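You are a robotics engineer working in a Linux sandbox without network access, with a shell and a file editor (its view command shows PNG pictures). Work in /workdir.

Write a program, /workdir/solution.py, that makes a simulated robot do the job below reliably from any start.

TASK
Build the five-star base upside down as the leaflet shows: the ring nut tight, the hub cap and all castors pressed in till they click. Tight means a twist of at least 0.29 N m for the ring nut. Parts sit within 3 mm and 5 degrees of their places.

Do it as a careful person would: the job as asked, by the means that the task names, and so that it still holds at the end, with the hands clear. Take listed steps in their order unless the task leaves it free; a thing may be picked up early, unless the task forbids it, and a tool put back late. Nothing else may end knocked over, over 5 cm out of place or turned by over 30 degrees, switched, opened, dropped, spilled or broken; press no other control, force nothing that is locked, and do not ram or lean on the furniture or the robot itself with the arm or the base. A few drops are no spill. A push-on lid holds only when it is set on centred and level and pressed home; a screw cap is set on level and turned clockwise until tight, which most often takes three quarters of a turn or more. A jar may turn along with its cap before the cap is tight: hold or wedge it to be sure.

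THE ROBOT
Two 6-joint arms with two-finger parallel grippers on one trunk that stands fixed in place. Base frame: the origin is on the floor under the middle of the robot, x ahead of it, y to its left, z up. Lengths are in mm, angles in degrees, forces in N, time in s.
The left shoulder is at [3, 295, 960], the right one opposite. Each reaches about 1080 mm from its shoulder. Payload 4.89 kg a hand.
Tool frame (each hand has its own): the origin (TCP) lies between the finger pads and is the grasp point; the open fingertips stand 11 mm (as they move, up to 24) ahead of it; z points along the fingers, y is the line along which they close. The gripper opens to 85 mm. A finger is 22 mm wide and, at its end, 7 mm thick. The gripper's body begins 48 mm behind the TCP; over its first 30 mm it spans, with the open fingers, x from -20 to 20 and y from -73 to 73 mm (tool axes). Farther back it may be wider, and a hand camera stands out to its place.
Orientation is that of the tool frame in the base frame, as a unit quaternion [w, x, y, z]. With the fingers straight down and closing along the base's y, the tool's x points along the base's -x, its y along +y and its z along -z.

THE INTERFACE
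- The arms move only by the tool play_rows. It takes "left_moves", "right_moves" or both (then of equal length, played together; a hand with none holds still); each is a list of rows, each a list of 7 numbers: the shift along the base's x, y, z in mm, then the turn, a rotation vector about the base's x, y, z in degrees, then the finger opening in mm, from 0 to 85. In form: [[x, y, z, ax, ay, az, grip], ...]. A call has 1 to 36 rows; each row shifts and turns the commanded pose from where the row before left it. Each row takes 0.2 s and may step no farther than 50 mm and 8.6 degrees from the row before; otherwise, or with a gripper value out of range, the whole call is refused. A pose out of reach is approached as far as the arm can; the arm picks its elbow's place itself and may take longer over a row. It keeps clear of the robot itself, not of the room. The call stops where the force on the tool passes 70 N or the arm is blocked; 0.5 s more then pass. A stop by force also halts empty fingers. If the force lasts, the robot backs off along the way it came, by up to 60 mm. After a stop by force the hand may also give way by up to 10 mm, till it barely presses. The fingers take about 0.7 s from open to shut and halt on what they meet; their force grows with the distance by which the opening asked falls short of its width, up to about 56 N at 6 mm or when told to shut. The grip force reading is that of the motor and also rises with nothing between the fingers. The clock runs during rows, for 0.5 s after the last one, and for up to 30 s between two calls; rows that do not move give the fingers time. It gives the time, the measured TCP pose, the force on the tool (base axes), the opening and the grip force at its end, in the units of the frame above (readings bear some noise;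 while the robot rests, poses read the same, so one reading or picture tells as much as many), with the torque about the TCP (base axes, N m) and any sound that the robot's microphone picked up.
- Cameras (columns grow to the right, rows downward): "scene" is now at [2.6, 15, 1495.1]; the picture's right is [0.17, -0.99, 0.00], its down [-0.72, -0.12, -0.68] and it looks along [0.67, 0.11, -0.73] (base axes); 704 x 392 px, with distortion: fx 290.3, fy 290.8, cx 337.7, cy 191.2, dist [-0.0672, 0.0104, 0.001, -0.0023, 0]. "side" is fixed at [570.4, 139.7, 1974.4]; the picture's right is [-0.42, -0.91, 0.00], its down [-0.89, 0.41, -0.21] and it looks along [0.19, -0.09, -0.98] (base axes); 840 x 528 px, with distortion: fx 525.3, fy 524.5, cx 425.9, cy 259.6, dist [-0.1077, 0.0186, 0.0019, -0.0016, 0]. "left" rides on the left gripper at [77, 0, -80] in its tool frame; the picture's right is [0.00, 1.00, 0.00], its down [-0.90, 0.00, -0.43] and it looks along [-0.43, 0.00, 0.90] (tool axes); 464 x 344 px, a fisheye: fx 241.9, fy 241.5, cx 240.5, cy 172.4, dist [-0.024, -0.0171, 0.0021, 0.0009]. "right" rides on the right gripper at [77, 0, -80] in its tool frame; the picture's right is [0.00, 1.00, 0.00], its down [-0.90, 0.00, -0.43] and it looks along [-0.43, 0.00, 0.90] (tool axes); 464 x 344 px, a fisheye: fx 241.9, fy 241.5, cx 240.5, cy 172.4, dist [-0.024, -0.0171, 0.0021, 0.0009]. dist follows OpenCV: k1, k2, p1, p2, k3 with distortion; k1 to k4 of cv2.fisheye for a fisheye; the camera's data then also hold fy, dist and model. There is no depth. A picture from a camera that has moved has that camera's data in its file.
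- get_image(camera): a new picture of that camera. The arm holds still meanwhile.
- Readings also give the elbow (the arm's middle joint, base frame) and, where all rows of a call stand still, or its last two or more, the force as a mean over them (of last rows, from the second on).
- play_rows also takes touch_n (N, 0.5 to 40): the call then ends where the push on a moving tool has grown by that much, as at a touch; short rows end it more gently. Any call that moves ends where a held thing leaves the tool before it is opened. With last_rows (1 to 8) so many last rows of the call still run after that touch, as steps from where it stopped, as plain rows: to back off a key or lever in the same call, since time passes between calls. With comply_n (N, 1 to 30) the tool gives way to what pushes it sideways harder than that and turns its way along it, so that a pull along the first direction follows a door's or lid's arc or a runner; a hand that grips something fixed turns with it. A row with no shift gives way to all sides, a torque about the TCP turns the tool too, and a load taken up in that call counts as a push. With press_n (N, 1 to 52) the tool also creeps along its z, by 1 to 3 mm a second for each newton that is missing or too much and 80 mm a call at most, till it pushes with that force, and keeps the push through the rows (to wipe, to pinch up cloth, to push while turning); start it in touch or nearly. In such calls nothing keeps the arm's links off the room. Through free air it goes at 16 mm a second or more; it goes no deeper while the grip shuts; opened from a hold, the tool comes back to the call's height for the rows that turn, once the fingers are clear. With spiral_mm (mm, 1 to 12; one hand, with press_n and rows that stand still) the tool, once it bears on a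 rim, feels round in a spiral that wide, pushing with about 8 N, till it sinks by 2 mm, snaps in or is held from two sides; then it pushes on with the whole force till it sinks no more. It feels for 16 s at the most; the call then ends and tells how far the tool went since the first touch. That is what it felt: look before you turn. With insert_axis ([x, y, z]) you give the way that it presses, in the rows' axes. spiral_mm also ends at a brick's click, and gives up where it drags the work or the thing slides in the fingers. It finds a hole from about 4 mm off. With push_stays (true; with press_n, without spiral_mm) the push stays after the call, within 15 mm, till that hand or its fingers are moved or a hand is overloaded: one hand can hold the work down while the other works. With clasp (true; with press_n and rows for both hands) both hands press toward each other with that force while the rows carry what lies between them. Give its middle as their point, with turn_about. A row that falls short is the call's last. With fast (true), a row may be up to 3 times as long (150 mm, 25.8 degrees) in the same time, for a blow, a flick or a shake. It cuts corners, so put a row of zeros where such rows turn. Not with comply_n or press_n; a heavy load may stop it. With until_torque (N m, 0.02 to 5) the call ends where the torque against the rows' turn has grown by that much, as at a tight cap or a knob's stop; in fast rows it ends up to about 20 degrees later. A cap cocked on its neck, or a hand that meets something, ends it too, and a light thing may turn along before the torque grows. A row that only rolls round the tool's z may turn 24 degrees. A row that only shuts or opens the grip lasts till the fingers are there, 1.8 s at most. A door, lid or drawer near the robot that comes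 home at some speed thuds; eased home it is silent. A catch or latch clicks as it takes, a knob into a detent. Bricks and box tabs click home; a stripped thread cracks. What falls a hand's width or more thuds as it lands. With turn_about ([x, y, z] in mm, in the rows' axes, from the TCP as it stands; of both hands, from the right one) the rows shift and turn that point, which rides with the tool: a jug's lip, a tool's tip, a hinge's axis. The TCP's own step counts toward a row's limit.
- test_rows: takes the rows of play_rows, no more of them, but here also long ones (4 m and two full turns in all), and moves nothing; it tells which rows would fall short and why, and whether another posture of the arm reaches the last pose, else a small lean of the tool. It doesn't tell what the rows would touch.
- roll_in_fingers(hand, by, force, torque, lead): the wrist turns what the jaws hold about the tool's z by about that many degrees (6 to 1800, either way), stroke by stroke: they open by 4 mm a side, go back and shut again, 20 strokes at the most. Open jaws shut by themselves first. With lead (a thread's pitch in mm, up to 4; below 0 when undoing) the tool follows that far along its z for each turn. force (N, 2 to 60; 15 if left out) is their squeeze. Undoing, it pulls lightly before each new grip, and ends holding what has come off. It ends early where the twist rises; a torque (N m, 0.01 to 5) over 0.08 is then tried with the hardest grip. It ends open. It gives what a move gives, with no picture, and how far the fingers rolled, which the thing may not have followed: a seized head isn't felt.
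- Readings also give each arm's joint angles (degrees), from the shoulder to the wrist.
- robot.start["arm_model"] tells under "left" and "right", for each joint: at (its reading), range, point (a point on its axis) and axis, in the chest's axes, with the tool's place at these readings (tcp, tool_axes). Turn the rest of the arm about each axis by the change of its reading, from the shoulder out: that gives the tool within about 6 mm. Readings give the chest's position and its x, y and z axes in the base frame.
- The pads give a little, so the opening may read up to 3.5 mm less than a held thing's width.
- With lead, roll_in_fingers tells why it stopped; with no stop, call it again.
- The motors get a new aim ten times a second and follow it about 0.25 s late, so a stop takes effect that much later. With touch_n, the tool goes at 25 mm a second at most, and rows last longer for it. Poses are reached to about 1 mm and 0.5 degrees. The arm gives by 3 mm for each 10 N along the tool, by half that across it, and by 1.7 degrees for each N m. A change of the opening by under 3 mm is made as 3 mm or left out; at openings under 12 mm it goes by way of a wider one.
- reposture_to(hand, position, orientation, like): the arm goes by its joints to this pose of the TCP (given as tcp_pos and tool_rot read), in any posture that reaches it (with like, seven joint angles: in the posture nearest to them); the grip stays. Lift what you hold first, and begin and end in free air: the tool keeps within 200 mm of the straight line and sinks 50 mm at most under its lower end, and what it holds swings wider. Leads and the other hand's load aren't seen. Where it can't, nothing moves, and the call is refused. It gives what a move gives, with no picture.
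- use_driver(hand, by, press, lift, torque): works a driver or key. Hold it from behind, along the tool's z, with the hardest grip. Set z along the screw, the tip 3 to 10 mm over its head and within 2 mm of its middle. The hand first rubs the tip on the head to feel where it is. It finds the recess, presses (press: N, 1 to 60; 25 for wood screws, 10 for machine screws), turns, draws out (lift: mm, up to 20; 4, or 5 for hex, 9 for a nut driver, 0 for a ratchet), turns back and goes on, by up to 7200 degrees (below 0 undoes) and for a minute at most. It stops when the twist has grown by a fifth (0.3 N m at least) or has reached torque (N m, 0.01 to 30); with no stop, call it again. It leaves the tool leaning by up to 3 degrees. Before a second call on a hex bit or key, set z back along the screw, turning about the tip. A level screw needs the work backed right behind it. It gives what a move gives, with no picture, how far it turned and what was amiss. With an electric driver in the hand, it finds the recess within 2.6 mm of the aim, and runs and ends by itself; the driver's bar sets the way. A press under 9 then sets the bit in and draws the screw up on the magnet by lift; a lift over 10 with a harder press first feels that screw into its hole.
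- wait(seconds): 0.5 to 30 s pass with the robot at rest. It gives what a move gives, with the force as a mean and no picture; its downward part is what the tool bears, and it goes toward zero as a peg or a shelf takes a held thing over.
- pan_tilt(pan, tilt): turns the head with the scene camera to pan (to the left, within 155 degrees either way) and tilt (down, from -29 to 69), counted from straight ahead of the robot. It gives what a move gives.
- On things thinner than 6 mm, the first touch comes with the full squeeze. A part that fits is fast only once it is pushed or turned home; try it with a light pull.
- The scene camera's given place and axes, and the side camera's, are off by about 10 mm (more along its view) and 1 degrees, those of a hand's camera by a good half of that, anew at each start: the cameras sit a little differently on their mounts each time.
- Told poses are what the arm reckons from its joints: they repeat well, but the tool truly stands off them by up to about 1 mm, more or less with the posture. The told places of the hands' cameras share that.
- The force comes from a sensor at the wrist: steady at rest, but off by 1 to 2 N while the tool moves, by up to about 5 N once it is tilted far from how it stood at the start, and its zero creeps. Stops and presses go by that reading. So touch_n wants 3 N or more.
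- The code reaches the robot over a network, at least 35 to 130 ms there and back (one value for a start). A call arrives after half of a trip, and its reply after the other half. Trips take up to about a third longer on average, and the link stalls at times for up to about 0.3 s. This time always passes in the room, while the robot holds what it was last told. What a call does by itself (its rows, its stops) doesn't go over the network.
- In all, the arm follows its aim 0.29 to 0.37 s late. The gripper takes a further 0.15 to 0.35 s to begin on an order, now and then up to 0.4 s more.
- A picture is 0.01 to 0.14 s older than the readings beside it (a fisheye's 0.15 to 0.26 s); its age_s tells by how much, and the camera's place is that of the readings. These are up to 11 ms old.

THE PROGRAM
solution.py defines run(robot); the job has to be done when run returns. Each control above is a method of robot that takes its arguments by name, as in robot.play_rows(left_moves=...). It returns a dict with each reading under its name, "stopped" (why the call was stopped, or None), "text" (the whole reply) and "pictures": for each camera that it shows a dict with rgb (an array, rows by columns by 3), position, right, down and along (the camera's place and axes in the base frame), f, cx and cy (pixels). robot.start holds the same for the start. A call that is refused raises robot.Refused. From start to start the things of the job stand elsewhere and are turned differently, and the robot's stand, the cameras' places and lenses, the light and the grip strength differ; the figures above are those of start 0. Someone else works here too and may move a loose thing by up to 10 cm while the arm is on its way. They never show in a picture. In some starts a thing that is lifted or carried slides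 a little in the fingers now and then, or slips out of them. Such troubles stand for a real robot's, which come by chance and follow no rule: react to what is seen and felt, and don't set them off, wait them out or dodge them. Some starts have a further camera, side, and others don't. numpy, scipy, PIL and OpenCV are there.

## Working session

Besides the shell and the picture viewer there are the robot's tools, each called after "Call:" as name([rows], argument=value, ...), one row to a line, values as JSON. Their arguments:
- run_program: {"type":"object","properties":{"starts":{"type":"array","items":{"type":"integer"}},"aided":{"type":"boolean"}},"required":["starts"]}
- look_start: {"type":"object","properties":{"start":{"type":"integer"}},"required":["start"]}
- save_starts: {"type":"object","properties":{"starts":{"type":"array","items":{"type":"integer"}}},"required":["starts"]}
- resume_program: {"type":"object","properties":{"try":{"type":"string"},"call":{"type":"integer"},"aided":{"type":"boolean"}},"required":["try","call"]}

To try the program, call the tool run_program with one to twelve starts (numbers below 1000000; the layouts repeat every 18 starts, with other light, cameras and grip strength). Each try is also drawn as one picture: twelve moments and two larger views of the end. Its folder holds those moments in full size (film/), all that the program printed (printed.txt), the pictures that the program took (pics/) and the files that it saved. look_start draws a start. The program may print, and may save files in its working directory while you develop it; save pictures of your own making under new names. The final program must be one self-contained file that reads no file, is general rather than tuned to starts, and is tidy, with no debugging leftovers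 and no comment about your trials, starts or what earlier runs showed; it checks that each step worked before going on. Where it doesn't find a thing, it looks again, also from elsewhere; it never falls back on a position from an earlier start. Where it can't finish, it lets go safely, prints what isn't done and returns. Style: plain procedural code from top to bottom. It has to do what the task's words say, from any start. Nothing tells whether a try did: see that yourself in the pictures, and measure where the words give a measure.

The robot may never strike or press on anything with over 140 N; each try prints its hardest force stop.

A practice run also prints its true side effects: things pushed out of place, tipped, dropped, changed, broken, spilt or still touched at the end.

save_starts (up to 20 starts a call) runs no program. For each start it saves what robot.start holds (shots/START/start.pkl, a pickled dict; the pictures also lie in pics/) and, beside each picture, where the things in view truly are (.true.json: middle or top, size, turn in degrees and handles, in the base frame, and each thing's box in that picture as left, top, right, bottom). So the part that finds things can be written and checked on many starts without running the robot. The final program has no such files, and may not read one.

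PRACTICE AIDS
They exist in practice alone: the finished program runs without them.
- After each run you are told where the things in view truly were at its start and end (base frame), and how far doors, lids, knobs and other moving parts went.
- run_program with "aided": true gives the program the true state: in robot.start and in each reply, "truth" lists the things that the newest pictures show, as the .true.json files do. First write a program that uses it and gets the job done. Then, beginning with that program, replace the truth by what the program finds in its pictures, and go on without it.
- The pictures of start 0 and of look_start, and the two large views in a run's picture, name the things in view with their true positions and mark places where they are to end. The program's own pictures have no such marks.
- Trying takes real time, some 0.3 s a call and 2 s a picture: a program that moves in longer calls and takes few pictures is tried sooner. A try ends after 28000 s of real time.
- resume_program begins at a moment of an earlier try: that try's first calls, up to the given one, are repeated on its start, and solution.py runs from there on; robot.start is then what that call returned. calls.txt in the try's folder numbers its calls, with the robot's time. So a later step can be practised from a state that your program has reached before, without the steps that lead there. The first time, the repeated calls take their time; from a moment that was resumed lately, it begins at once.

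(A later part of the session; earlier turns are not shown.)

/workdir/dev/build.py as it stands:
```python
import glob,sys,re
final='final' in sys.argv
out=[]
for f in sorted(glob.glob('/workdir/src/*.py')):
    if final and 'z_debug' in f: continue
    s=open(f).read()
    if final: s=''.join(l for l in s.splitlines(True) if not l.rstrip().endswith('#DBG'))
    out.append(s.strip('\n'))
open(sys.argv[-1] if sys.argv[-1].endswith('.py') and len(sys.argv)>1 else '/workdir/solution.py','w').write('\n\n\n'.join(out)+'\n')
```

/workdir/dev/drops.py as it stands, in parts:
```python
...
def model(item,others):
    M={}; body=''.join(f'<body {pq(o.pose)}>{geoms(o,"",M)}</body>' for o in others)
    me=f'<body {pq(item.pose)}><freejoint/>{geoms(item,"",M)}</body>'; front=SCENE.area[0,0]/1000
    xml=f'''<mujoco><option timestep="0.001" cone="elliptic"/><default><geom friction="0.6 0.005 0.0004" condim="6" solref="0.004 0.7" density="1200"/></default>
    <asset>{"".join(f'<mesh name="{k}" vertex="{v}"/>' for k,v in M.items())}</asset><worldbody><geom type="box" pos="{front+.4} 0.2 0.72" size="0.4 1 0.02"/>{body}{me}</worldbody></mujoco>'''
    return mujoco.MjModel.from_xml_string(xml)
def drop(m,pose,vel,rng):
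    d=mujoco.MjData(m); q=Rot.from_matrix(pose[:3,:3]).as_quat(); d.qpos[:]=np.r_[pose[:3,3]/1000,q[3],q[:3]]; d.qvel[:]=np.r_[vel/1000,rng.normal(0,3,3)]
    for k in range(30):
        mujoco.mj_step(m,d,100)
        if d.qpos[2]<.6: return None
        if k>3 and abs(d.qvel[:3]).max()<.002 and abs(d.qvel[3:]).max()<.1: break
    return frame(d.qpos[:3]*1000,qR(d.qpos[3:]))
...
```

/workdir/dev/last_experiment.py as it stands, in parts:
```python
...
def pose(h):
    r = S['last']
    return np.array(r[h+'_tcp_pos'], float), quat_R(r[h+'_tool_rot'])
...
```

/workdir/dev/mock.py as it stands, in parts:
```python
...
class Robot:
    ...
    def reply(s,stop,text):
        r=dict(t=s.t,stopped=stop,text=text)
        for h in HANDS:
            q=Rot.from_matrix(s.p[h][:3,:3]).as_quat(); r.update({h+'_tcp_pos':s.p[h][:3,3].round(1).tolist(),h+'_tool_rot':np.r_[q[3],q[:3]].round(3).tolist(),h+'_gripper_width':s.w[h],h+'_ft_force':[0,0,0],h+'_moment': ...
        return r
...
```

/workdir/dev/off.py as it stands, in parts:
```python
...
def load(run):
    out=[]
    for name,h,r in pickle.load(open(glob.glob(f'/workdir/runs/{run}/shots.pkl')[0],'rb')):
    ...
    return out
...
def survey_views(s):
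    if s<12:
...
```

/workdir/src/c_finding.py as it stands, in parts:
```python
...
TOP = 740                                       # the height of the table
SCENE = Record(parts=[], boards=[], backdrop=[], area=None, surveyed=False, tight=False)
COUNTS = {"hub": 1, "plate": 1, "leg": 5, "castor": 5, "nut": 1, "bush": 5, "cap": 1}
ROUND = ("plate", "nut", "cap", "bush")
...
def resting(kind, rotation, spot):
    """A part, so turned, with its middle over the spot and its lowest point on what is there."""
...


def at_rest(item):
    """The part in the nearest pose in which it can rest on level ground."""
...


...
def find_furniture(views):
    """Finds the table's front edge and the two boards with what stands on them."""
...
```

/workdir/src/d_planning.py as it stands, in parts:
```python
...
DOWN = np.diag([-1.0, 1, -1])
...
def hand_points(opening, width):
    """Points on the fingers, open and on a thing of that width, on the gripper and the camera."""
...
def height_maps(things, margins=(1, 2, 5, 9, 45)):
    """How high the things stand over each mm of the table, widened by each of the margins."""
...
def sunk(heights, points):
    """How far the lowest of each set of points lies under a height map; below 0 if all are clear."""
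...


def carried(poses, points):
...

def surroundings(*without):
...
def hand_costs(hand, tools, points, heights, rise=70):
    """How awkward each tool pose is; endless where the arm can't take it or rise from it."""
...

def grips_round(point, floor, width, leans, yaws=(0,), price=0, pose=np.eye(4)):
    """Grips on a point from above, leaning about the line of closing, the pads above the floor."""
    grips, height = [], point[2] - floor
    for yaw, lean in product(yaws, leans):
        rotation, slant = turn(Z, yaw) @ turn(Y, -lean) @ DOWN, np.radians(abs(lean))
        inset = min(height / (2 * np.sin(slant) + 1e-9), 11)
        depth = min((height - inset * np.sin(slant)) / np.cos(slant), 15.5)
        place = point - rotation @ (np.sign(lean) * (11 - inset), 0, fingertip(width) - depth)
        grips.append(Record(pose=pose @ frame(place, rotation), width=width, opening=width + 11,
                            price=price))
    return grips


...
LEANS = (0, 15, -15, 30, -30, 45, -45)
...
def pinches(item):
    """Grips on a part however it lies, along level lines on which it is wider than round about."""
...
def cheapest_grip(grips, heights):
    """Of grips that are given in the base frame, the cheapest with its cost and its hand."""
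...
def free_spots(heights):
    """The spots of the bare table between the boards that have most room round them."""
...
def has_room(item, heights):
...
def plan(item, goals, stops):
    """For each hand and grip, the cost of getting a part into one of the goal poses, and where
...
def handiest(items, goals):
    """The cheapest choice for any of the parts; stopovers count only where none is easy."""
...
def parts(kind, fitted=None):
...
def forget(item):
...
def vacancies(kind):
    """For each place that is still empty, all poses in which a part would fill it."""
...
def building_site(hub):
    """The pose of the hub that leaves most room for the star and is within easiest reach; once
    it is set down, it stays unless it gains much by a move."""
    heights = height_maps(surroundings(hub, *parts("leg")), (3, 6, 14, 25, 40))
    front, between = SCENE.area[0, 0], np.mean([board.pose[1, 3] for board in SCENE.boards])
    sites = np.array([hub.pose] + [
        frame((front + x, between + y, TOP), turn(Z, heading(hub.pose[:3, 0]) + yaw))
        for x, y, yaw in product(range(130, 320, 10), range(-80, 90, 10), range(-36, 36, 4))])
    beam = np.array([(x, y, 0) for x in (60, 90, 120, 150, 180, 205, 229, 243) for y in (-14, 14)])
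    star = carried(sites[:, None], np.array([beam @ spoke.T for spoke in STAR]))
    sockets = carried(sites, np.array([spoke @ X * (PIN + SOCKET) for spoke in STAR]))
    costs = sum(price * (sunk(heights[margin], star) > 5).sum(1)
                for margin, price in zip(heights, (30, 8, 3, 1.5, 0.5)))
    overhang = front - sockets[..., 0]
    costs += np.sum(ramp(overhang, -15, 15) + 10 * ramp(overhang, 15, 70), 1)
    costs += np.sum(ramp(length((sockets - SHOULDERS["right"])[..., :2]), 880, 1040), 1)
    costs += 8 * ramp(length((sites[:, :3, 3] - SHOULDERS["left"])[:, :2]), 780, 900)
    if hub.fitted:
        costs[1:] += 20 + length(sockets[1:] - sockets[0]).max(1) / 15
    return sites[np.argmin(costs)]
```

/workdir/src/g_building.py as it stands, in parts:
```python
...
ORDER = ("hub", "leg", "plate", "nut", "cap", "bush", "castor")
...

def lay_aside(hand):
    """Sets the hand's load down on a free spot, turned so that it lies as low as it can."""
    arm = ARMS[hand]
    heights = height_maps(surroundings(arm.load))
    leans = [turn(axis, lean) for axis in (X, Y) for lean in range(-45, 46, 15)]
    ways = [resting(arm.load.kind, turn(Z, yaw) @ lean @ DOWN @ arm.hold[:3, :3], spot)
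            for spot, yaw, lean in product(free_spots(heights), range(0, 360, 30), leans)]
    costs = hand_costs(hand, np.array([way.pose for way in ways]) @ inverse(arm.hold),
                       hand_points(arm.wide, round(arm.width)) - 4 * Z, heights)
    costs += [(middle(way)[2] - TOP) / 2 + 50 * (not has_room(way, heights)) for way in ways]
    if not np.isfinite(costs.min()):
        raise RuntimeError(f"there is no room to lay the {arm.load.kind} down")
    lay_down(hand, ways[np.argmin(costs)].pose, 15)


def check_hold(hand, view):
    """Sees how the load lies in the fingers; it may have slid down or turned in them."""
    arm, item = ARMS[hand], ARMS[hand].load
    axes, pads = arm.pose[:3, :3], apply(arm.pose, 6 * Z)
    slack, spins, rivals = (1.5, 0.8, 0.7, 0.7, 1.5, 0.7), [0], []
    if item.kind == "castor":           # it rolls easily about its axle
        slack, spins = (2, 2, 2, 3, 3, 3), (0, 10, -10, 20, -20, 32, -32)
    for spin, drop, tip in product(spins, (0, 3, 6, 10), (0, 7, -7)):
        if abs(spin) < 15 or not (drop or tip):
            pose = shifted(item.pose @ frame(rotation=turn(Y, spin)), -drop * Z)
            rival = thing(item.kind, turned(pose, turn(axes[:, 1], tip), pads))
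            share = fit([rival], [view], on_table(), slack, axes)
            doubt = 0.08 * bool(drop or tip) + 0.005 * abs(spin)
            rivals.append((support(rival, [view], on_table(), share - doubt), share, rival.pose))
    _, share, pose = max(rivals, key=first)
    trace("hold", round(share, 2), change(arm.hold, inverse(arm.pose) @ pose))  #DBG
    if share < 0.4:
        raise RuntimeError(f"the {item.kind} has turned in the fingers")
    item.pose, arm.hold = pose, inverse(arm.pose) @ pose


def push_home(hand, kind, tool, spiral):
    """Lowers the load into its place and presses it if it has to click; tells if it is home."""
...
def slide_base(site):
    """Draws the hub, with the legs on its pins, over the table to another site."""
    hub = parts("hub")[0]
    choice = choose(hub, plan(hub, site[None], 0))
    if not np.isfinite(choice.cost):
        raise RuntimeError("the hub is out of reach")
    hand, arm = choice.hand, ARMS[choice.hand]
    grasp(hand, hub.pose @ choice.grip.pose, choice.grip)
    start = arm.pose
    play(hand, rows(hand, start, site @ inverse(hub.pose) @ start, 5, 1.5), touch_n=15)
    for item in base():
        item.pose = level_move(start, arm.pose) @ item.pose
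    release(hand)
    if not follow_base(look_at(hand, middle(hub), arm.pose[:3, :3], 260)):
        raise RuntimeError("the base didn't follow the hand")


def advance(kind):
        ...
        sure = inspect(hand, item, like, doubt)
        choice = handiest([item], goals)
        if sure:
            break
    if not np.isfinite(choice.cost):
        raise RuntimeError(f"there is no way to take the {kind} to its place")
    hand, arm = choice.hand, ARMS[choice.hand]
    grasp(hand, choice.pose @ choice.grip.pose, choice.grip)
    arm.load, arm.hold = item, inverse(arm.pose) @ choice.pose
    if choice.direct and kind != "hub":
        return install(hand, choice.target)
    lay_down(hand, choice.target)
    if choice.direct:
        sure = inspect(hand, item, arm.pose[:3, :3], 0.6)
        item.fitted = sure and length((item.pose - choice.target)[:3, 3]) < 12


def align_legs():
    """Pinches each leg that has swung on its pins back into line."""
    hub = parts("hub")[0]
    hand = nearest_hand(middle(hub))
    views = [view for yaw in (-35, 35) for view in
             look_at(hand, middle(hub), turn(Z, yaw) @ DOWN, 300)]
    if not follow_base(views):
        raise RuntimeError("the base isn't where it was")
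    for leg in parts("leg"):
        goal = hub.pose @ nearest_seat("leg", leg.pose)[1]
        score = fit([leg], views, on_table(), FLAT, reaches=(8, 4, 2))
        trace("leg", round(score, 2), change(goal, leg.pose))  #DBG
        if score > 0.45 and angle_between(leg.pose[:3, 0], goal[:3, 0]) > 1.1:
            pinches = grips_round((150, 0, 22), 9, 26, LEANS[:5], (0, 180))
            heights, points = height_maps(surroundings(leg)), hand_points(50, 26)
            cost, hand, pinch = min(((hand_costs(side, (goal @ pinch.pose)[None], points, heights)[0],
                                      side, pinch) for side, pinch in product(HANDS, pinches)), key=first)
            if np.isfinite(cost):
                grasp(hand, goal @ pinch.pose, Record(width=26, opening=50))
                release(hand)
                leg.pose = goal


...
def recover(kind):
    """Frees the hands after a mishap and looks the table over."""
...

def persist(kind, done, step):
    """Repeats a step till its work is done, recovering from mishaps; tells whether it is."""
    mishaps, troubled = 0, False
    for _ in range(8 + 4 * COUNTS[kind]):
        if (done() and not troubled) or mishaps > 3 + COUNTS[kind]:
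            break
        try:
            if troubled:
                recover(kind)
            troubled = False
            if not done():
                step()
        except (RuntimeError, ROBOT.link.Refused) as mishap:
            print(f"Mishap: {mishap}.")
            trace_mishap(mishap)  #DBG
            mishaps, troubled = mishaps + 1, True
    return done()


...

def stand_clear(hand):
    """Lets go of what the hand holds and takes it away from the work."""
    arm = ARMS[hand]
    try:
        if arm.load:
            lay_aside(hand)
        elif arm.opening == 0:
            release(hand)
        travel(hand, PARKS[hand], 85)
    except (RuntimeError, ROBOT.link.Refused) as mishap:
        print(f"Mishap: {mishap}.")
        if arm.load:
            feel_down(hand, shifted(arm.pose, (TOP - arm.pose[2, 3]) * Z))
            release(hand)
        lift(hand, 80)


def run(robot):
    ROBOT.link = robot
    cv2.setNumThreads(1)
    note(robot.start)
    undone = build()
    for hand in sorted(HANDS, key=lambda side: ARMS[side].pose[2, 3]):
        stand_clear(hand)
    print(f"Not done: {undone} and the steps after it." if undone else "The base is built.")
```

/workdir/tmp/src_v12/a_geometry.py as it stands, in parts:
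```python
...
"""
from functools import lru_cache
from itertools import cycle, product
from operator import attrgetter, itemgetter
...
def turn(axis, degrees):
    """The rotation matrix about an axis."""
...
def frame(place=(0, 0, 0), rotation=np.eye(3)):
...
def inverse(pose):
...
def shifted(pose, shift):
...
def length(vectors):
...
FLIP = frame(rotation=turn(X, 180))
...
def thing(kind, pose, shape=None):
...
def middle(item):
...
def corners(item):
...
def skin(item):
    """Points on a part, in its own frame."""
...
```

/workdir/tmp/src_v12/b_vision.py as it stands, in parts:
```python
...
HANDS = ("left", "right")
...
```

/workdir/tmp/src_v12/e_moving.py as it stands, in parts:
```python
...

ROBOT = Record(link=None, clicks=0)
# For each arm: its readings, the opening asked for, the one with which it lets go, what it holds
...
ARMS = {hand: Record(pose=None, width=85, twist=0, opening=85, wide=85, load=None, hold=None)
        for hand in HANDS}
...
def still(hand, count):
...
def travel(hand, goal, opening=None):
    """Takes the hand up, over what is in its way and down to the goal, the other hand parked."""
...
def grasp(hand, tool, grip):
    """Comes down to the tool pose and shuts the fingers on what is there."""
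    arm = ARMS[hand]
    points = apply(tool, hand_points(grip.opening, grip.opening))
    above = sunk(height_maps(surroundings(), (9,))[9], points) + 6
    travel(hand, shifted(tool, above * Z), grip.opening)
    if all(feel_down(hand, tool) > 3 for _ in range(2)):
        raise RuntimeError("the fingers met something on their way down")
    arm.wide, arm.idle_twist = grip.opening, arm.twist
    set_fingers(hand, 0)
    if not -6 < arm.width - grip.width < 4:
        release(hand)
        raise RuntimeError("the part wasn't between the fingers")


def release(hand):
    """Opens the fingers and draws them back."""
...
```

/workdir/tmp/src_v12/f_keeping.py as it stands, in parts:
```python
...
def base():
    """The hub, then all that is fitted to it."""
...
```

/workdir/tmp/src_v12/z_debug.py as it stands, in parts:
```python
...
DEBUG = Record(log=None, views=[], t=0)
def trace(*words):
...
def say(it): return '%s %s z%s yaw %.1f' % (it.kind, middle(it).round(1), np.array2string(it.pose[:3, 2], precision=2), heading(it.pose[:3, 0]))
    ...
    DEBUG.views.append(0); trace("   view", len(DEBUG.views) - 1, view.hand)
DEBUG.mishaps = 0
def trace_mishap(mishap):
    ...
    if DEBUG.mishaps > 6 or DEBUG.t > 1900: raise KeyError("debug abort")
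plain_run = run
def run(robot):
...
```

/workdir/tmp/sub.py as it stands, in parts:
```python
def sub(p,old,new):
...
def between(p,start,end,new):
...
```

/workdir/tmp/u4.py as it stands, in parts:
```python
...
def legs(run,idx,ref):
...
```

```bash
cd /workdir; python3 - <<'E'
exec(open('tmp/sub.py').read())
sub('A','from functools import lru_cache\n','from collections import Counter\nfrom functools import lru_cache, partial\n')
sub('E','ROBOT = Record(link=None, clicks=0)','ROBOT = Record(link=None, clicks=0, misses=0)')
sub('E','''    travel(hand, shifted(tool, above * Z), grip.opening)
    if all(''','''    ROBOT.misses += 1
    travel(hand, shifted(tool, above * Z), grip.opening)
    if all(''')
sub('E','''        raise RuntimeError("the part wasn't between the fingers")
''','''        raise RuntimeError("the part wasn't between the fingers")
    ROBOT.misses = 0
''')
sub('D','''    if hub.fitted:
        costs[1:] += 20''','''    taken = height_maps(surroundings(*base(), hub), (6,))[6]
    costs[1:] += 100 * (sunk(taken, carried(sites[1:], skin(hub))) > 5)
    if hub.fitted:
        costs[1:] += 20''')
between('G','def lay_aside(hand):','def check_hold','''def lay_aside(hand):
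    """Sets the hand's load down as low as it can lie, where it is out of the way of the legs."""
    arm, others = ARMS[hand], surroundings(ARMS[hand].load)
    heights = height_maps(others)
    planned = height_maps(others + [thing("leg", poses[0]) for poses in vacancies("leg")])
    leans = [turn(axis, lean) for axis in (X, Y) for lean in range(-45, 46, 15)]
    ways = [resting(arm.load.kind, turn(Z, yaw) @ lean @ DOWN @ arm.hold[:3, :3], spot)
            for spot, yaw, lean in product(free_spots(planned), range(0, 360, 30), leans)]
    ways += arm.origins
    costs = hand_costs(hand, np.array([way.pose for way in ways]) @ inverse(arm.hold),
                       hand_points(arm.wide, round(arm.width)) - 2 * Z, heights)
    costs += [(middle(way)[2] - TOP) / 2 + 100 * (not has_room(way, heights))
              + 20 * (not has_room(way, planned)) for way in ways]
    if not np.isfinite(costs.min()):
        raise RuntimeError(f"there is no room to lay the {arm.load.kind} down")
    lay_down(hand, ways[np.argmin(costs)].pose, 15)


def make_room(item, goals):
    """Lays aside what blocks the places of a part, else the part itself or a neighbour of it."""
    blocked = not np.isfinite(plan(item, goals, 0).ahead.min())
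    points = carried(goals, skin(item)) if blocked else corners(item)
    gaps = [(length(points - middle(p)).min() * (p is not item), p) for p in SCENE.parts
            if not p.fitted and not (blocked and p is item)]
    for gap, part in sorted(gaps, key=first):
        if gap < 100:
            cost, hand, grip = cheapest_grip(pinches(part), height_maps(surroundings()))
            trace("pinch", blocked, round(cost, 1), hand, grip and grip.width, say(part))  #DBG
            if np.isfinite(cost):
                grasp(hand, grip.pose, grip)
                arm = ARMS[hand]
                arm.load, arm.hold, arm.origins = part, inverse(arm.pose) @ part.pose, []
                return lay_aside(hand)
    raise RuntimeError(f"there is no way to take the {item.kind} to its place")


''')
sub('G','''    if not np.isfinite(choice.cost):
        raise RuntimeError(f"there is no way to take the {kind} to its place")
''','''    if not np.isfinite(choice.cost) or ROBOT.misses % 3 == 2:
        return make_room(item, goals)
''')
sub('G','''    arm.load, arm.hold = item, inverse(arm.pose) @ choice.pose
''','''    arm.load, arm.hold = item, inverse(arm.pose) @ choice.pose
    arm.origins = [thing(kind, choice.pose)]
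''')
sub('G','''            pinches = grips_round((150, 0, 22), 9, 26, LEANS[:5], (0, 180))
            heights, points = height_maps(surroundings(leg)), hand_points(50, 26)
            cost, hand, pinch = min(((hand_costs(side, (goal @ pinch.pose)[None], points, heights)[0],
                                      side, pinch) for side, pinch in product(HANDS, pinches)), key=first)
            if np.isfinite(cost):
                grasp(hand, goal @ pinch.pose, Record(width=26, opening=50))
                release(hand)
''','''            grips = grips_round((150, 0, 22), 9, 26, LEANS[:5], (0, 180), pose=goal, play=24)
            cost, hand, grip = cheapest_grip(grips, height_maps(surroundings(leg)))
            if np.isfinite(cost):
                grasp(hand, grip.pose, grip)
                release(hand)
'''.replace('play=24','room=24'))
sub('D','price=0, pose=np.eye(4)):\n    """Grips on a point','price=0, pose=np.eye(4), room=11):\n    """Grips on a point')
sub('D','''opening=width + 11,
                            price=price))''','''opening=width + room,
                            price=price))''')
between('G','def persist(','def stand_clear','''def next_step():
    """The first step of the leaflet that isn't done, if there is one."""
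    if not SCENE.surveyed:
        return Record(name="finding the parts", kind="hub", do=get_bearings)
    for kind in ORDER:
        missing = COUNTS[kind] - len(parts(kind, True))
        if missing:
            return Record(name=f"fitting {missing} {kind}(s)", kind=kind, do=partial(advance, kind))
        if kind == "nut" and not SCENE.tight:
            return Record(name="tightening the ring nut", kind=kind, do=tighten)
    return None


def build():
    """Does step after step, recovering from mishaps, till all are done or one keeps failing."""
    tries, troubled = Counter(), False
    while (step := next_step()) and tries[step.name] < 18:
        tries[step.name] += 1
        try:
            if troubled:
                recover(step.kind)
            else:
                step.do()
            troubled = False
        except (RuntimeError, ROBOT.link.Refused) as mishap:
            print(f"Mishap: {mishap}.")
            trace_mishap(mishap, step)  #DBG
            troubled = True


''')
sub('G','''    undone = build()
''','''    build()
''')
sub('G','''    print(f"Not done: {undone} and the steps after it." if undone else "The base is built.")''',
'''    undone = next_step()
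    print(f"Not done: {undone.name} and the steps after it." if undone else "The base is built.")''')
between('Z','DEBUG.mishaps = 0','plain_run = run','''DEBUG.mishaps = Counter()
def trace_mishap(mishap, step):
    trace("MISHAP", mishap, "|", step.name); DEBUG.mishaps[step.name] += "injected" not in str(mishap)
    if DEBUG.mishaps[step.name] > 3:
        if not INJECT or step.kind not in ("bush", "castor", "cap"): raise KeyError("debug abort")
        print("GIVEN UP", step.name); trace("GIVEN UP", step.name); DEBUG.mishaps.clear()
        for kind in {step.kind, "castor"} if step.kind == "bush" else {step.kind}: COUNTS[kind] -= 1
    if DEBUG.t > 2600: raise KeyError("debug abort")
INJECT = 0
if INJECT:
    plain_play, plain_grasp, plain_site, plain_note = play, grasp, building_site, note
    DEBUG.fresh, DEBUG.drops, DEBUG.rng, DEBUG.moved = False, Counter(), None, False
    def note(reply):
        if DEBUG.rng is None: DEBUG.rng = np.random.default_rng(int(abs(sum(reply["left_tcp_pos"]) * 10) + reply["pictures"]["scene"]["f"] * 10))
        plain_note(reply)
    def grasp(hand, tool, grip):
        plain_grasp(hand, tool, grip); DEBUG.fresh = True
    def building_site(hub):
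        site = plain_site(hub)
        if not DEBUG.moved and not hub.fitted and INJECT > 1: site = shifted(site, np.array([45, -65, 0]))
        return site
    def play(hand, moves, **options):
        arm = ARMS[hand]
        if arm.load and DEBUG.fresh and options.get("fast"):
            DEBUG.fresh, kind = False, arm.load.kind; key = (kind, len(parts(kind, True)))
            if DEBUG.rng.random() < (0 if DEBUG.drops[key] else dict(hub=0.3, leg=0.45, plate=0.9, nut=0.9, cap=0.7, bush=0.45, castor=0.45)[kind]):
                DEBUG.drops[key] += 1; k = int(DEBUG.rng.integers(2, min(len(moves) - 2, 11) + 1)); wide = min(arm.wide + 10, 85)
                lost, arm.load, arm.opening = arm.load, None, wide; forget(lost); trace("DROP", kind, k, len(moves))
                plain_play(hand, [m if i < k else m[:6] + [float(wide)] for i, m in enumerate(moves)][:min(k + 4, len(moves) - 3)] + still(hand, 2), **options)
                raise RuntimeError(f"injected drop of the {kind}")
        return plain_play(hand, moves, **options)
    def tighten():
        align_legs(); SCENE.tight = True
''')
s=open('dev/build.py').read()
s=s.replace("    out.append(","    for a in sys.argv:\n        if a.startswith('inject'): s=s.replace('INJECT = 0','INJECT = '+a[6:])\n    out.append(")
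open('dev/build.py','w').write(s)
E
cat > tmp/v5.py <<'E'
# full planning loop for dropped parts
exec(open('dev/drops.py').read().split("if __name__")[0])
import collections
C=collections.Counter(); rng=np.random.default_rng(1); LOG=[]
def grasp(hand,tool,grip): a=ARMS[hand]; a.pose=tool; a.width=grip.width; a.wide=grip.opening
def settle(item,pose):
    item.pose=pose; end=drop(model(item,SCENE.boards+[p for p in SCENE.parts if p is not item]),shifted(pose,.5*Z),0*X,Record(normal=lambda *a:np.zeros(3)))
    item.pose=end if end is not None else pose
    if item.kind in ROUND or item.kind=='leg':
        r=at_rest(item)
        if length(corners(r)-corners(item)).max()<4: item.pose=r.pose
    if item.kind=='nut' and item.pose[2,2]<0: item.pose=resting('nut',np.eye(3),middle(item)).pose
def lay_down(hand,target,doubt=6):
    it=ARMS[hand].load; ARMS[hand].load=None; settle(it,target); LOG.append('P:'+it.kind[0])
for s in map(int,sys.argv[1:]):
    V=survey_views(s); find_furniture(V); cases=pickle.load(open(f'tmp/drops{s}.pkl','rb'))
    for n,(kind,end,others) in enumerate(cases):
        if end is None: continue
        SCENE.parts=[]; LOG.clear()
        for k,p,f in others: it=thing(k,p); it.fitted=f; SCENE.parts.append(it)
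        item=thing(kind,end); SCENE.parts.append(item); goals=np.concatenate(vacancies(kind))
        if kind=='nut' and end[2,2]<0: item.pose=end@frame(17.6*Z)@FLIP
        rest=at_rest(item); odd=length(corners(rest)-corners(item)).max()>4; first_pose=say(item)
        if not odd and kind!='castor': item.pose=rest.pose
        ok=False
        for step in range(7):
            c=handiest([item],goals)
            if not np.isfinite(c.cost):
                try: make_room(item,goals)
                except RuntimeError as e: LOG.append(str(e)); break
                continue
            LOG.append('%.0f'%c.cost)
            if c.direct: ok=True; break
            settle(item,c.target)
        C[kind,len(LOG) if ok else 'fail']+=1
        if not ok or len(LOG)>3: print(s,n,first_pose,LOG,'' if ok else 'FAIL '+say(item),flush=True)
for k in COUNTS: print(k,{w:C[k,w] for w in (1,2,3,4,5,6,7,'fail') if C[k,w]})
E
(timeout 1500 python3 tmp/v5.py 0 1 2 3 > tmp/d0.txt 2>&1 &) ; (timeout 1500 python3 tmp/v5.py 8 9 10 11 > tmp/d1.txt 2>&1 &); sleep 570; cat tmp/d0.txt tmp/d1.txt | cut -c1-230
```

```text
0 55 castor [957.1   7.  764.7] z[ 0.55  0.69 -0.48] yaw -128.4 ['P:c', '24', '21', '5'] 
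1 38 bush [ 814.8 -174.3  762.5] z[-0.  0. -1.] yaw 174.8 ['P:b', '22', '11', '1'] 
1 64 castor [638.9  -1.8 764.8] z[ 0.38  0.83 -0.4 ] yaw -114.6 ['P:c', '21', '17', '1'] 
3 41 bush [613.5 230.4 750.4] z[-0.86 -0.47  0.19] yaw 143.5 ['there is no way to take the bush to its place'] FAIL bush [613.5 230.4 750.4] z[-0.86 -0.47  0.2 ] yaw 143.8
hub {}
plate {1: 12}
leg {1: 53, 2: 7}
castor {1: 25, 2: 47, 3: 11, 4: 2}
nut {1: 11, 2: 1}
bush {1: 11, 2: 27, 3: 26, 4: 1, 'fail': 1}
cap {1: 9, 2: 5, 3: 1}
10 54 castor [682.7 147.1 764.8] z[ 0.54  0.74 -0.4 ] yaw -126.4 ['P:c', '21', '17', '1'] 
10 58 castor [685.  162.7 764.8] z[ 0.16  0.38 -0.91] yaw -113.2 ['P:c', '21', '17', '1'] 
10 60 castor [644.8 345.1 764.8] z[ 0.55 -0.16 -0.82] yaw -16.3 ['P:c', 'P:c', 'P:c', 'P:c', 'P:c', 'P:c', 'P:c'] FAIL castor [850.  222.  764.8] z[ 0.32 -0.48 -0.82] yaw -56.3
10 61 castor [654.8 353.9 764.7] z[ 0.4  -0.29 -0.87] yaw -35.6 ['P:c', 'P:c', 'P:c', 'P:c', 'P:c', 'P:c', 'P:c'] FAIL castor [850.  222.  764.8] z[ 0.57 -0.06 -0.82] yaw -5.6
11 44 castor [ 896.6 -250.6  779.1] z[0.55 0.83 0.06] yaw -24.2 ['P:c', '22', '17', '1'] 
11 60 castor [819.4  45.8 764.8] z[ 0.65 -0.65 -0.4 ] yaw 135.1 ['P:c', '21', '19', '3'] 
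hub {}
plate {1: 12}
leg {1: 51, 2: 6, 3: 2}
castor {1: 42, 2: 42, 3: 8, 4: 4, 'fail': 2}
nut {1: 12}
bush {1: 13, 2: 19, 3: 36}
cap {1: 10, 2: 1, 3: 1}
```

```bash
cd /workdir; python3 - <<'E'
exec(open('tmp/sub.py').read())
sub('G','''    costs += [(middle(way)[2] - TOP) / 2 + 100 * (not has_room(way, heights))
              + 20 * (not has_room(way, planned)) for way in ways]''','''    costs += [(middle(way)[2] - TOP) / 2 + length(corners(at_rest(way)) - corners(way)).max() / 4
              + 100 * (not has_room(way, heights)) + 20 * (not has_room(way, planned))
              for way in ways]''')
between('Z','''    def note(reply):
        if DEBUG.rng''','    def grasp(hand','')
sub('Z','plain_play, plain_grasp, plain_site, plain_note = play, grasp, building_site, note','plain_play, plain_grasp, plain_site = play, grasp, building_site')
sub('Z','False, Counter(), None, False','False, Counter(), np.random.default_rng(), False')
E
python3 dev/build.py inject2; (timeout 570 python3 dev/mock.py 3 > tmp/d0.txt 2>&1 &); timeout 570 python3 dev/mock.py 8 > tmp/d1.txt 2>&1; sleep 20; grep -v -E "released|HIT.*leg" tmp/d0.txt | tail -25;  grep -v -E "released|HIT.*leg" tmp/d1.txt | tail -25
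```

```text
Mishap: injected drop of the leg.
Mishap: injected drop of the leg.
Mishap: injected drop of the plate.
Mishap: injected drop of the nut.
Mishap: injected drop of the cap.
Mishap: injected drop of the bush.
Mishap: injected drop of the bush.
Mishap: injected drop of the bush.
Mishap: injected drop of the bush.
Mishap: injected drop of the castor.
Mishap: injected drop of the castor.
Mishap: injected drop of the castor.
The base is built.
t 1336.600000000118
real 366.52920269966125
Mishap: injected drop of the leg.
Mishap: injected drop of the leg.
Mishap: injected drop of the plate.
Mishap: injected drop of the nut.
Mishap: injected drop of the cap.
Mishap: injected drop of the bush.
Mishap: injected drop of the bush.
Mishap: there is no way to take the bush to its place.
Mishap: there is no way to take the bush to its place.
Mishap: there is no way to take the bush to its place.
Mishap: there is no way to take the bush to its place.
GIVEN UP fitting 1 bush(s)
Mishap: injected drop of the castor.
Mishap: injected drop of the castor.
Mishap: injected drop of the castor.
The base is built.
t 1330.0000000001178
real 395.42425060272217
```

```bash
cd /workdir; grep -E "pinch|MISHAP|DROP" tmp/mock8/log.txt | head -30; grep -A12 "inspect.*hub" tmp/mock3/log.txt | grep -v view | head -40 | cut -c1-150; grep -E "end.*(bush|leg)" tmp/mock8/log.txt
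```

```text
 179.6 DROP leg 7 20
 182.8 MISHAP injected drop of the leg | fitting 5 leg(s)
 319.6 DROP leg 9 33
 323.2 MISHAP injected drop of the leg | fitting 1 leg(s)
 389.8 DROP plate 10 25
 393.6 MISHAP injected drop of the plate | fitting 1 plate(s)
 460.6 DROP nut 8 20
 464.0 MISHAP injected drop of the nut | fitting 1 nut(s)
 531.4 DROP cap 6 16
 534.4 MISHAP injected drop of the cap | fitting 1 cap(s)
 602.0 DROP bush 7 10
 604.4 MISHAP injected drop of the bush | fitting 5 bush(s)
 763.4 DROP bush 9 27
 767.0 MISHAP injected drop of the bush | fitting 2 bush(s)
 900.6 pinch False inf left 21 bush [930.7 247.  757.3] z[-0.31  0.01  0.95] yaw -0.0
 900.6 MISHAP there is no way to take the bush to its place | fitting 1 bush(s)
 941.4 pinch False inf left 21 bush [931.7 247.4 756.1] z[-0.31  0.01  0.95] yaw -0.2
 941.4 MISHAP there is no way to take the bush to its place | fitting 1 bush(s)
 981.8 pinch False inf left 21 bush [931.9 246.9 755.6] z[-0.31  0.02  0.95] yaw -0.4
 981.8 MISHAP there is no way to take the bush to its place | fitting 1 bush(s)
1017.8 pinch False inf left 21 bush [931.8 246.2 755.6] z[-0.31  0.02  0.95] yaw -0.3
1017.8 MISHAP there is no way to take the bush to its place | fitting 1 bush(s)
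1058.0 DROP castor 2 24
1060.2 MISHAP injected drop of the castor | fitting 4 castor(s)
1143.0 DROP castor 2 25
1145.2 MISHAP injected drop of the castor | fitting 3 castor(s)
1266.4 DROP castor 3 15
1268.8 MISHAP injected drop of the castor | fitting 1 castor(s)
  52.4 inspect 0.93 hub [804.  267.5 776.7] z[0. 0. 1.] yaw 8.2 moved [0.  0.1 0. ] [ 0. -0. -0.]
  52.4 choice left 0.0 True 115 hub [804.  267.5 776.7] z[0. 0. 1.] yaw 8.2
  54.4    . l 6 [804.  267.5 839.3] lean 0 roll -5 F [0 0 0] Mz 0 w 45.0  
  56.6    . l 8 touch_=5 [803.9 267.4 806.2] lean 0 roll -5 F [0 0 0] Mz 0 w 45.0  
  57.4    . l 1 [803.9 267.4 806.2] lean 0 roll -5 F [0 0 0] Mz 0 w 34.22021484375  
  60.0    . l 10 [732.9 192.  822.2] lean 0 roll -3 F [0 0 0] Mz 0 w 34.22021484375  
  61.8    . l 7 touch_=5 [733.  191.9 806.2] lean 0 roll -3 F [0 0 0] Mz 0 w 34.22021484375 touch 
  62.6    . l 1 [733.  191.9 806.2] lean 0 roll -3 F [0 0 0] Mz 0 w 45.0  
  63.4    . l 1 [733.  191.9 831.2] lean 0 roll -3 F [0 0 0] Mz 0 w 45.0  
  65.8    . l 9 [734.3 193.2 854.7] lean 0 roll 53 F [0 0 0] Mz 0 w 85.0  
  68.2    . l 8 [738.9 190.4 845.7] lean 0 roll -7 F [0 0 0] Mz 0 w 85.0  
  68.2 inspect 0.93 hub [733.  191.9 776.7] z[0. 0. 1.] yaw 4.3 moved [-0. -0.  0.] [-0.  0.  0.]
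  70.2    . l 6 [733.  191.9 839.2] lean 0 roll -3 F [0 0 0] Mz 0 w 45.0  
  72.4    . l 8 touch_=5 [733.1 192.  806.2] lean 0 roll -3 F [0 0 0] Mz 0 w 45.0  
  73.2    . l 1 [733.1 192.  806.2] lean 0 roll -3 F [0 0 0] Mz 0 w 34.2216796875  
  74.0    . l 16 touch_=15 [730.3 196.  806.2] lean 0 roll -3 F [0 0 0] Mz 0 w 34.2216796875 touch 
  74.8    . l 1 [730.3 196.  806.2] lean 0 roll -3 F [0 0 0] Mz 0 w 45.0  
  75.6    . l 1 [730.3 196.  831.2] lean 0 roll -3 F [0 0 0] Mz 0 w 45.0  
  77.4    . l 6 [696.6 205.  931.5] lean 0 roll -8 F [0 0 0] Mz 0 w 85.0  
  77.4 base 0.95 11 moved [-0.1  0.1  0. ] [0.  0.  0.1]
  79.4    . l 6 [730.2 196.  839.3] lean 0 roll -3 F [0 0 0] Mz 0 w 45.0  
  81.6    . l 8 touch_=5 [730.2 196.  806.2] lean 0 roll -3 F [0 0 0] Mz 0 w 45.0  
  82.4    . l 1 [730.2 196.  806.2] lean 0 roll -3 F [0 0 0] Mz 0 w 34.225830078125  
1330.0 end True leg [738.8 117.1 755. ] z[0. 0. 1.] yaw -71.3
1330.0 end True leg [587.6 164.2 755. ] z[0. 0. 1.] yaw -143.4
1330.0 end True leg [735.6 373.1 754.9] z[0. 0. 1.] yaw 72.7
1330.0 end True bush [769.1  27.9 763.4] z[0. 0. 1.] yaw -41.3
1330.0 end True bush [508.8 376.7 763.3] z[0. 0. 1.] yaw 9.7
1330.0 end True bush [512.  108.1 763.4] z[0. 0. 1.] yaw 36.6
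1330.0 end True leg [830.3 246.2 754.9] z[0. 0. 1.] yaw 0.6
1330.0 end True leg [585.7 322.4 754.9] z[0. 0. 1.] yaw 144.7
1330.0 end True bush [763.6 463.  763.2] z[0. 0. 1.] yaw 12.7
1330.0 end False bush [932.5 246.1 754.3] z[-0.3   0.01  0.95] yaw -0.4
```

Call:
run_program(starts=[24,26,37,39])

```text
start 24: the program ran to its end; ended at 2127 s after 1043 calls; force stops 0; side effects: none; picture: runs/013_start24/film.png
truly, at the start (base frame, mm): star base hub middle [877.0, 134.0, 777.0], turned -75.0 degrees; star base leg middle [739.0, 730.0, 764.0], turned 0.0 degrees; castor bush middle [769.0, -59.0, 753.0], turned 72.0 degrees; star base leg middle [739.0, 668.0, 764.0], turned 0.0 degrees; castor bush middle [695.0, -42.0, 753.0], turned -56.0 degrees; star base leg middle [739.0, 606.0, 764.0], turned 0.0 degrees; castor bush middle [640.0, -52.0, 753.0], turned -1.0 degrees; star base leg middle [739.0, 544.0, 764.0], turned 0.0 degrees; castor bush middle [718.0, -405.0, 762.0], turned -12.0 degrees; star base leg middle [739.0, 482.0, 764.0], turned 0.0 degrees; castor bush middle [648.0, -328.0, 762.0], turned -168.0 degrees; clamp plate middle [950.0, 688.0, 758.0], turned -90.0 degrees; soft tread castor middle [637.0, -211.0, 769.0], turned -21.0 degrees; soft tread castor middle [702.0, -96.0, 770.0], turned -133.0 degrees; soft tread castor middle [837.0, -365.0, 771.0], turned 136.0 degrees; soft tread castor middle [881.0, -66.0, 762.0], turned 60.0 degrees
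truly, at the end (base frame, mm): star base hub middle [776.0, 197.0, 777.0], turned -74.0 degrees; star base leg middle [649.0, 242.0, 755.0], turned 160.0 degrees; castor bush middle [994.0, 259.0, 763.0], turned 109.0 degrees; star base leg middle [694.0, 91.0, 755.0], turned -127.0 degrees; castor bush middle [782.0, 425.0, 763.0], turned -88.0 degrees; star base leg middle [779.0, 331.0, 755.0], turned 89.0 degrees; castor bush middle [637.0, 16.0, 763.0], turned -1.0 degrees; star base leg middle [851.0, 85.0, 755.0], turned -56.0 degrees; castor bush middle [561.0, 273.0, 763.0], turned 24.0 degrees; star base leg middle [904.0, 234.0, 755.0], turned 16.0 degrees; castor bush middle [904.0, 7.0, 763.0], turned -140.0 degrees; clamp plate middle [775.0, 197.0, 779.0], turned -125.0 degrees; soft tread castor middle [549.0, 287.0, 797.0], turned 131.0 degrees; soft tread castor middle [630.0, 32.0, 797.0], turned 113.0 degrees; soft tread castor middle [994.0, 277.0, 797.0], turned 92.0 degrees; soft tread castor middle [911.0, 23.0, 797.0], turned 64.0 degrees
Mishap: the hub isn't seen clearly.
Mishap: injected drop of the leg.
Mishap: injected drop of the leg.
Mishap: injected drop of the plate.
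Mishap: injected drop of the nut.
Mishap: injected drop of the cap.
Mishap: injected drop of the bush.
Mishap: injected drop of the bush.
Mishap: injected drop of the bush.
Mishap: injected drop of the bush.
Mishap: injected drop of the castor.
Mishap: injected drop of the castor.
Mishap: the fingers met something on their way down.
Mishap: the fingers met something on their way down.
Mishap: injected drop of the castor.
Mishap: the fingers met something on their way down.
Mishap: the fingers met something on their way down.
The base is built.
t 2127.5

start 26: the program ran to its end; ended at 1169 s after 593 calls; force stops 0; side effects: none; picture: runs/013_start26/film.png
truly, at the start (base frame, mm): star base hub middle [779.0, 215.0, 777.0], turned -70.0 degrees; star base leg middle [668.0, 801.0, 764.0], turned 0.0 degrees; castor bush middle [594.0, -150.0, 762.0], turned 90.0 degrees; star base leg middle [668.0, 739.0, 764.0], turned 0.0 degrees; castor bush middle [550.0, -178.0, 753.0], turned 88.0 degrees; star base leg middle [668.0, 677.0, 764.0], turned 0.0 degrees; castor bush middle [559.0, 2.0, 753.0], turned -47.0 degrees; star base leg middle [668.0, 615.0, 764.0], turned 0.0 degrees; castor bush middle [739.0, -252.0, 762.0], turned 100.0 degrees; star base leg middle [668.0, 553.0, 764.0], turned 0.0 degrees; castor bush middle [858.0, -312.0, 750.0], turned -107.0 degrees; clamp plate middle [879.0, 759.0, 758.0], turned -90.0 degrees; soft tread castor middle [637.0, 7.0, 762.0], turned -180.0 degrees; soft tread castor middle [576.0, -92.0, 771.0], turned 40.0 degrees; soft tread castor middle [588.0, -317.0, 771.0], turned -88.0 degrees; soft tread castor middle [788.0, -16.0, 768.0], turned 91.0 degrees
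truly, at the end (base frame, mm): star base hub middle [695.0, 278.0, 777.0], turned -93.0 degrees; star base leg middle [582.0, 205.0, 755.0], turned -146.0 degrees; castor bush middle [594.0, -150.0, 762.0], turned 90.0 degrees; star base leg middle [589.0, 362.0, 755.0], turned 142.0 degrees; castor bush middle [550.0, -178.0, 753.0], turned 88.0 degrees; star base leg middle [730.0, 149.0, 755.0], turned -75.0 degrees; castor bush middle [559.0, 2.0, 753.0], turned -47.0 degrees; star base leg middle [809.0, 349.0, 758.0], turned 0.0 degrees; castor bush middle [739.0, -252.0, 762.0], turned 100.0 degrees; star base leg middle [829.0, 272.0, 755.0], turned -2.0 degrees; castor bush middle [858.0, -312.0, 750.0], turned -107.0 degrees; clamp plate middle [879.0, 759.0, 758.0], turned -90.0 degrees; soft tread castor middle [637.0, 7.0, 762.0], turned -180.0 degrees; soft tread castor middle [576.0, -92.0, 771.0], turned 40.0 degrees; soft tread castor middle [588.0, -317.0, 771.0], turned -88.0 degrees; soft tread castor middle [788.0, -16.0, 768.0], turned 91.0 degrees
Mishap: the hub isn't seen clearly.
Mishap: injected drop of the hub.
Mishap: injected drop of the leg.
Mishap: injected drop of the leg.
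Mishap: injected drop of the leg.
Not done: fitting 1 leg(s) and the steps after it.
t 1169.2

start 37: the program ran to its end; ended at 1798 s after 876 calls; force stops 0; side effects: none; picture: runs/013_start37/film.png
truly, at the start (base frame, mm): star base hub middle [813.0, 196.0, 777.0], turned -74.0 degrees; star base leg middle [703.0, 765.0, 764.0], turned 0.0 degrees; castor bush middle [712.0, -78.0, 762.0], turned -50.0 degrees; star base leg middle [703.0, 703.0, 764.0], turned 0.0 degrees; castor bush middle [637.0, -158.0, 762.0], turned -58.0 degrees; star base leg middle [703.0, 641.0, 764.0], turned 0.0 degrees; castor bush middle [614.0, -74.0, 762.0], turned -84.0 degrees; star base leg middle [703.0, 579.0, 764.0], turned 0.0 degrees; castor bush middle [717.0, -308.0, 762.0], turned 119.0 degrees; star base leg middle [632.0, 447.0, 761.0], turned -57.0 degrees; castor bush middle [653.0, -291.0, 762.0], turned 163.0 degrees; clamp plate middle [914.0, 723.0, 758.0], turned -90.0 degrees; soft tread castor middle [788.0, -149.0, 771.0], turned -78.0 degrees; soft tread castor middle [692.0, -194.0, 771.0], turned -4.0 degrees; soft tread castor middle [817.0, -354.0, 771.0], turned 89.0 degrees; soft tread castor middle [886.0, -87.0, 767.0], turned 159.0 degrees
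truly, at the end (base frame, mm): star base hub middle [731.0, 190.0, 777.0], turned -75.0 degrees; star base leg middle [646.0, 87.0, 755.0], turned -130.0 degrees; castor bush middle [747.0, 417.0, 763.0], turned -4.0 degrees; star base leg middle [740.0, 324.0, 755.0], turned 86.0 degrees; castor bush middle [587.0, 15.0, 763.0], turned -30.0 degrees; star base leg middle [805.0, 79.0, 755.0], turned -56.0 degrees; castor bush middle [858.0, 2.0, 763.0], turned -57.0 degrees; star base leg middle [861.0, 222.0, 755.0], turned 13.0 degrees; castor bush middle [519.0, 276.0, 763.0], turned 164.0 degrees; star base leg middle [606.0, 240.0, 755.0], turned 158.0 degrees; castor bush middle [952.0, 243.0, 763.0], turned -24.0 degrees; clamp plate middle [731.0, 190.0, 779.0], turned -105.0 degrees; soft tread castor middle [765.0, 420.0, 797.0], turned 10.0 degrees; soft tread castor middle [953.0, 261.0, 797.0], turned 89.0 degrees; soft tread castor middle [594.0, 31.0, 797.0], turned 66.0 degrees; soft tread castor middle [505.0, 286.0, 797.0], turned 144.0 degrees
Mishap: injected drop of the plate.
Mishap: injected drop of the nut.
Mishap: injected drop of the cap.
Mishap: injected drop of the bush.
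Mishap: injected drop of the bush.
Mishap: injected drop of the bush.
Mishap: injected drop of the castor.
Mishap: injected drop of the castor.
Mishap: injected drop of the castor.
Mishap: the part wasn't between the fingers.
Mishap: the fingers met something on their way down.
Mishap: the part wasn't between the fingers.
Mishap: the fingers met something on their way down.
GIVEN UP fitting 1 castor(s)
The base is built.
t 1797.5

start 39: the program ran to its end; ended at 2037 s after 980 calls; force stops 0; side effects: none; picture: runs/013_start39/film.png
truly, at the start (base frame, mm): star base hub middle [804.0, 267.0, 777.0], turned -82.0 degrees; star base leg middle [668.0, 801.0, 764.0], turned 0.0 degrees; castor bush middle [546.0, -110.0, 753.0], turned 28.0 degrees; star base leg middle [668.0, 739.0, 764.0], turned 0.0 degrees; castor bush middle [677.0, -175.0, 762.0], turned -45.0 degrees; star base leg middle [668.0, 677.0, 764.0], turned 0.0 degrees; castor bush middle [564.0, -166.0, 753.0], turned 178.0 degrees; star base leg middle [668.0, 615.0, 764.0], turned 0.0 degrees; castor bush middle [565.0, -294.0, 753.0], turned 162.0 degrees; star base leg middle [668.0, 553.0, 764.0], turned 0.0 degrees; castor bush middle [602.0, -386.0, 753.0], turned -91.0 degrees; clamp plate middle [879.0, 759.0, 758.0], turned -90.0 degrees; soft tread castor middle [689.0, 18.0, 762.0], turned 34.0 degrees; soft tread castor middle [595.0, -4.0, 763.0], turned -17.0 degrees; soft tread castor middle [654.0, -269.0, 771.0], turned 11.0 degrees; soft tread castor middle [815.0, 11.0, 762.0], turned 73.0 degrees
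truly, at the end (base frame, mm): star base hub middle [693.0, 255.0, 777.0], turned -84.0 degrees; star base leg middle [576.0, 322.0, 755.0], turned 150.0 degrees; castor bush middle [525.0, 102.0, 763.0], turned 61.0 degrees; star base leg middle [594.0, 165.0, 755.0], turned -137.0 degrees; castor bush middle [788.0, 47.0, 763.0], turned -72.0 degrees; star base leg middle [721.0, 387.0, 755.0], turned 78.0 degrees; castor bush middle [495.0, 370.0, 763.0], turned 169.0 degrees; star base leg middle [749.0, 133.0, 755.0], turned -66.0 degrees; castor bush middle [740.0, 479.0, 763.0], turned -144.0 degrees; star base leg middle [826.0, 270.0, 755.0], turned 6.0 degrees; castor bush middle [622.0, 229.0, 753.0], turned -78.0 degrees; clamp plate middle [693.0, 255.0, 779.0], turned -117.0 degrees; soft tread castor middle [482.0, 382.0, 797.0], turned 135.0 degrees; soft tread castor middle [530.0, 119.0, 797.0], turned 73.0 degrees; soft tread castor middle [780.0, 63.0, 797.0], turned 115.0 degrees; soft tread castor middle [752.0, 492.0, 797.0], turned 49.0 degrees
Mishap: the hub slipped out of the fingers.
Mishap: injected drop of the leg.
Mishap: injected drop of the plate.
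Mishap: injected drop of the nut.
Mishap: injected drop of the cap.
Mishap: injected drop of the bush.
Mishap: injected drop of the bush.
Mishap: injected drop of the bush.
Mishap: injected drop of the bush.
Mishap: there is no way to take the bush to its place.
Mishap: there is no way to take the bush to its place.
Mishap: there is no way to take the bush to its place.
Mishap: there is no way to take the bush to its place.
GIVEN UP fitting 1 bush(s)
Mishap: injected drop of the castor.
Mishap: injected drop of the castor.
Mishap: the part wasn't between the fingers.
Mishap: the part wasn't between the fingers.
Mishap: the castor slipped out of the fingers.
Mishap: injected drop of the castor.
The base is built.
t 2036.6
```

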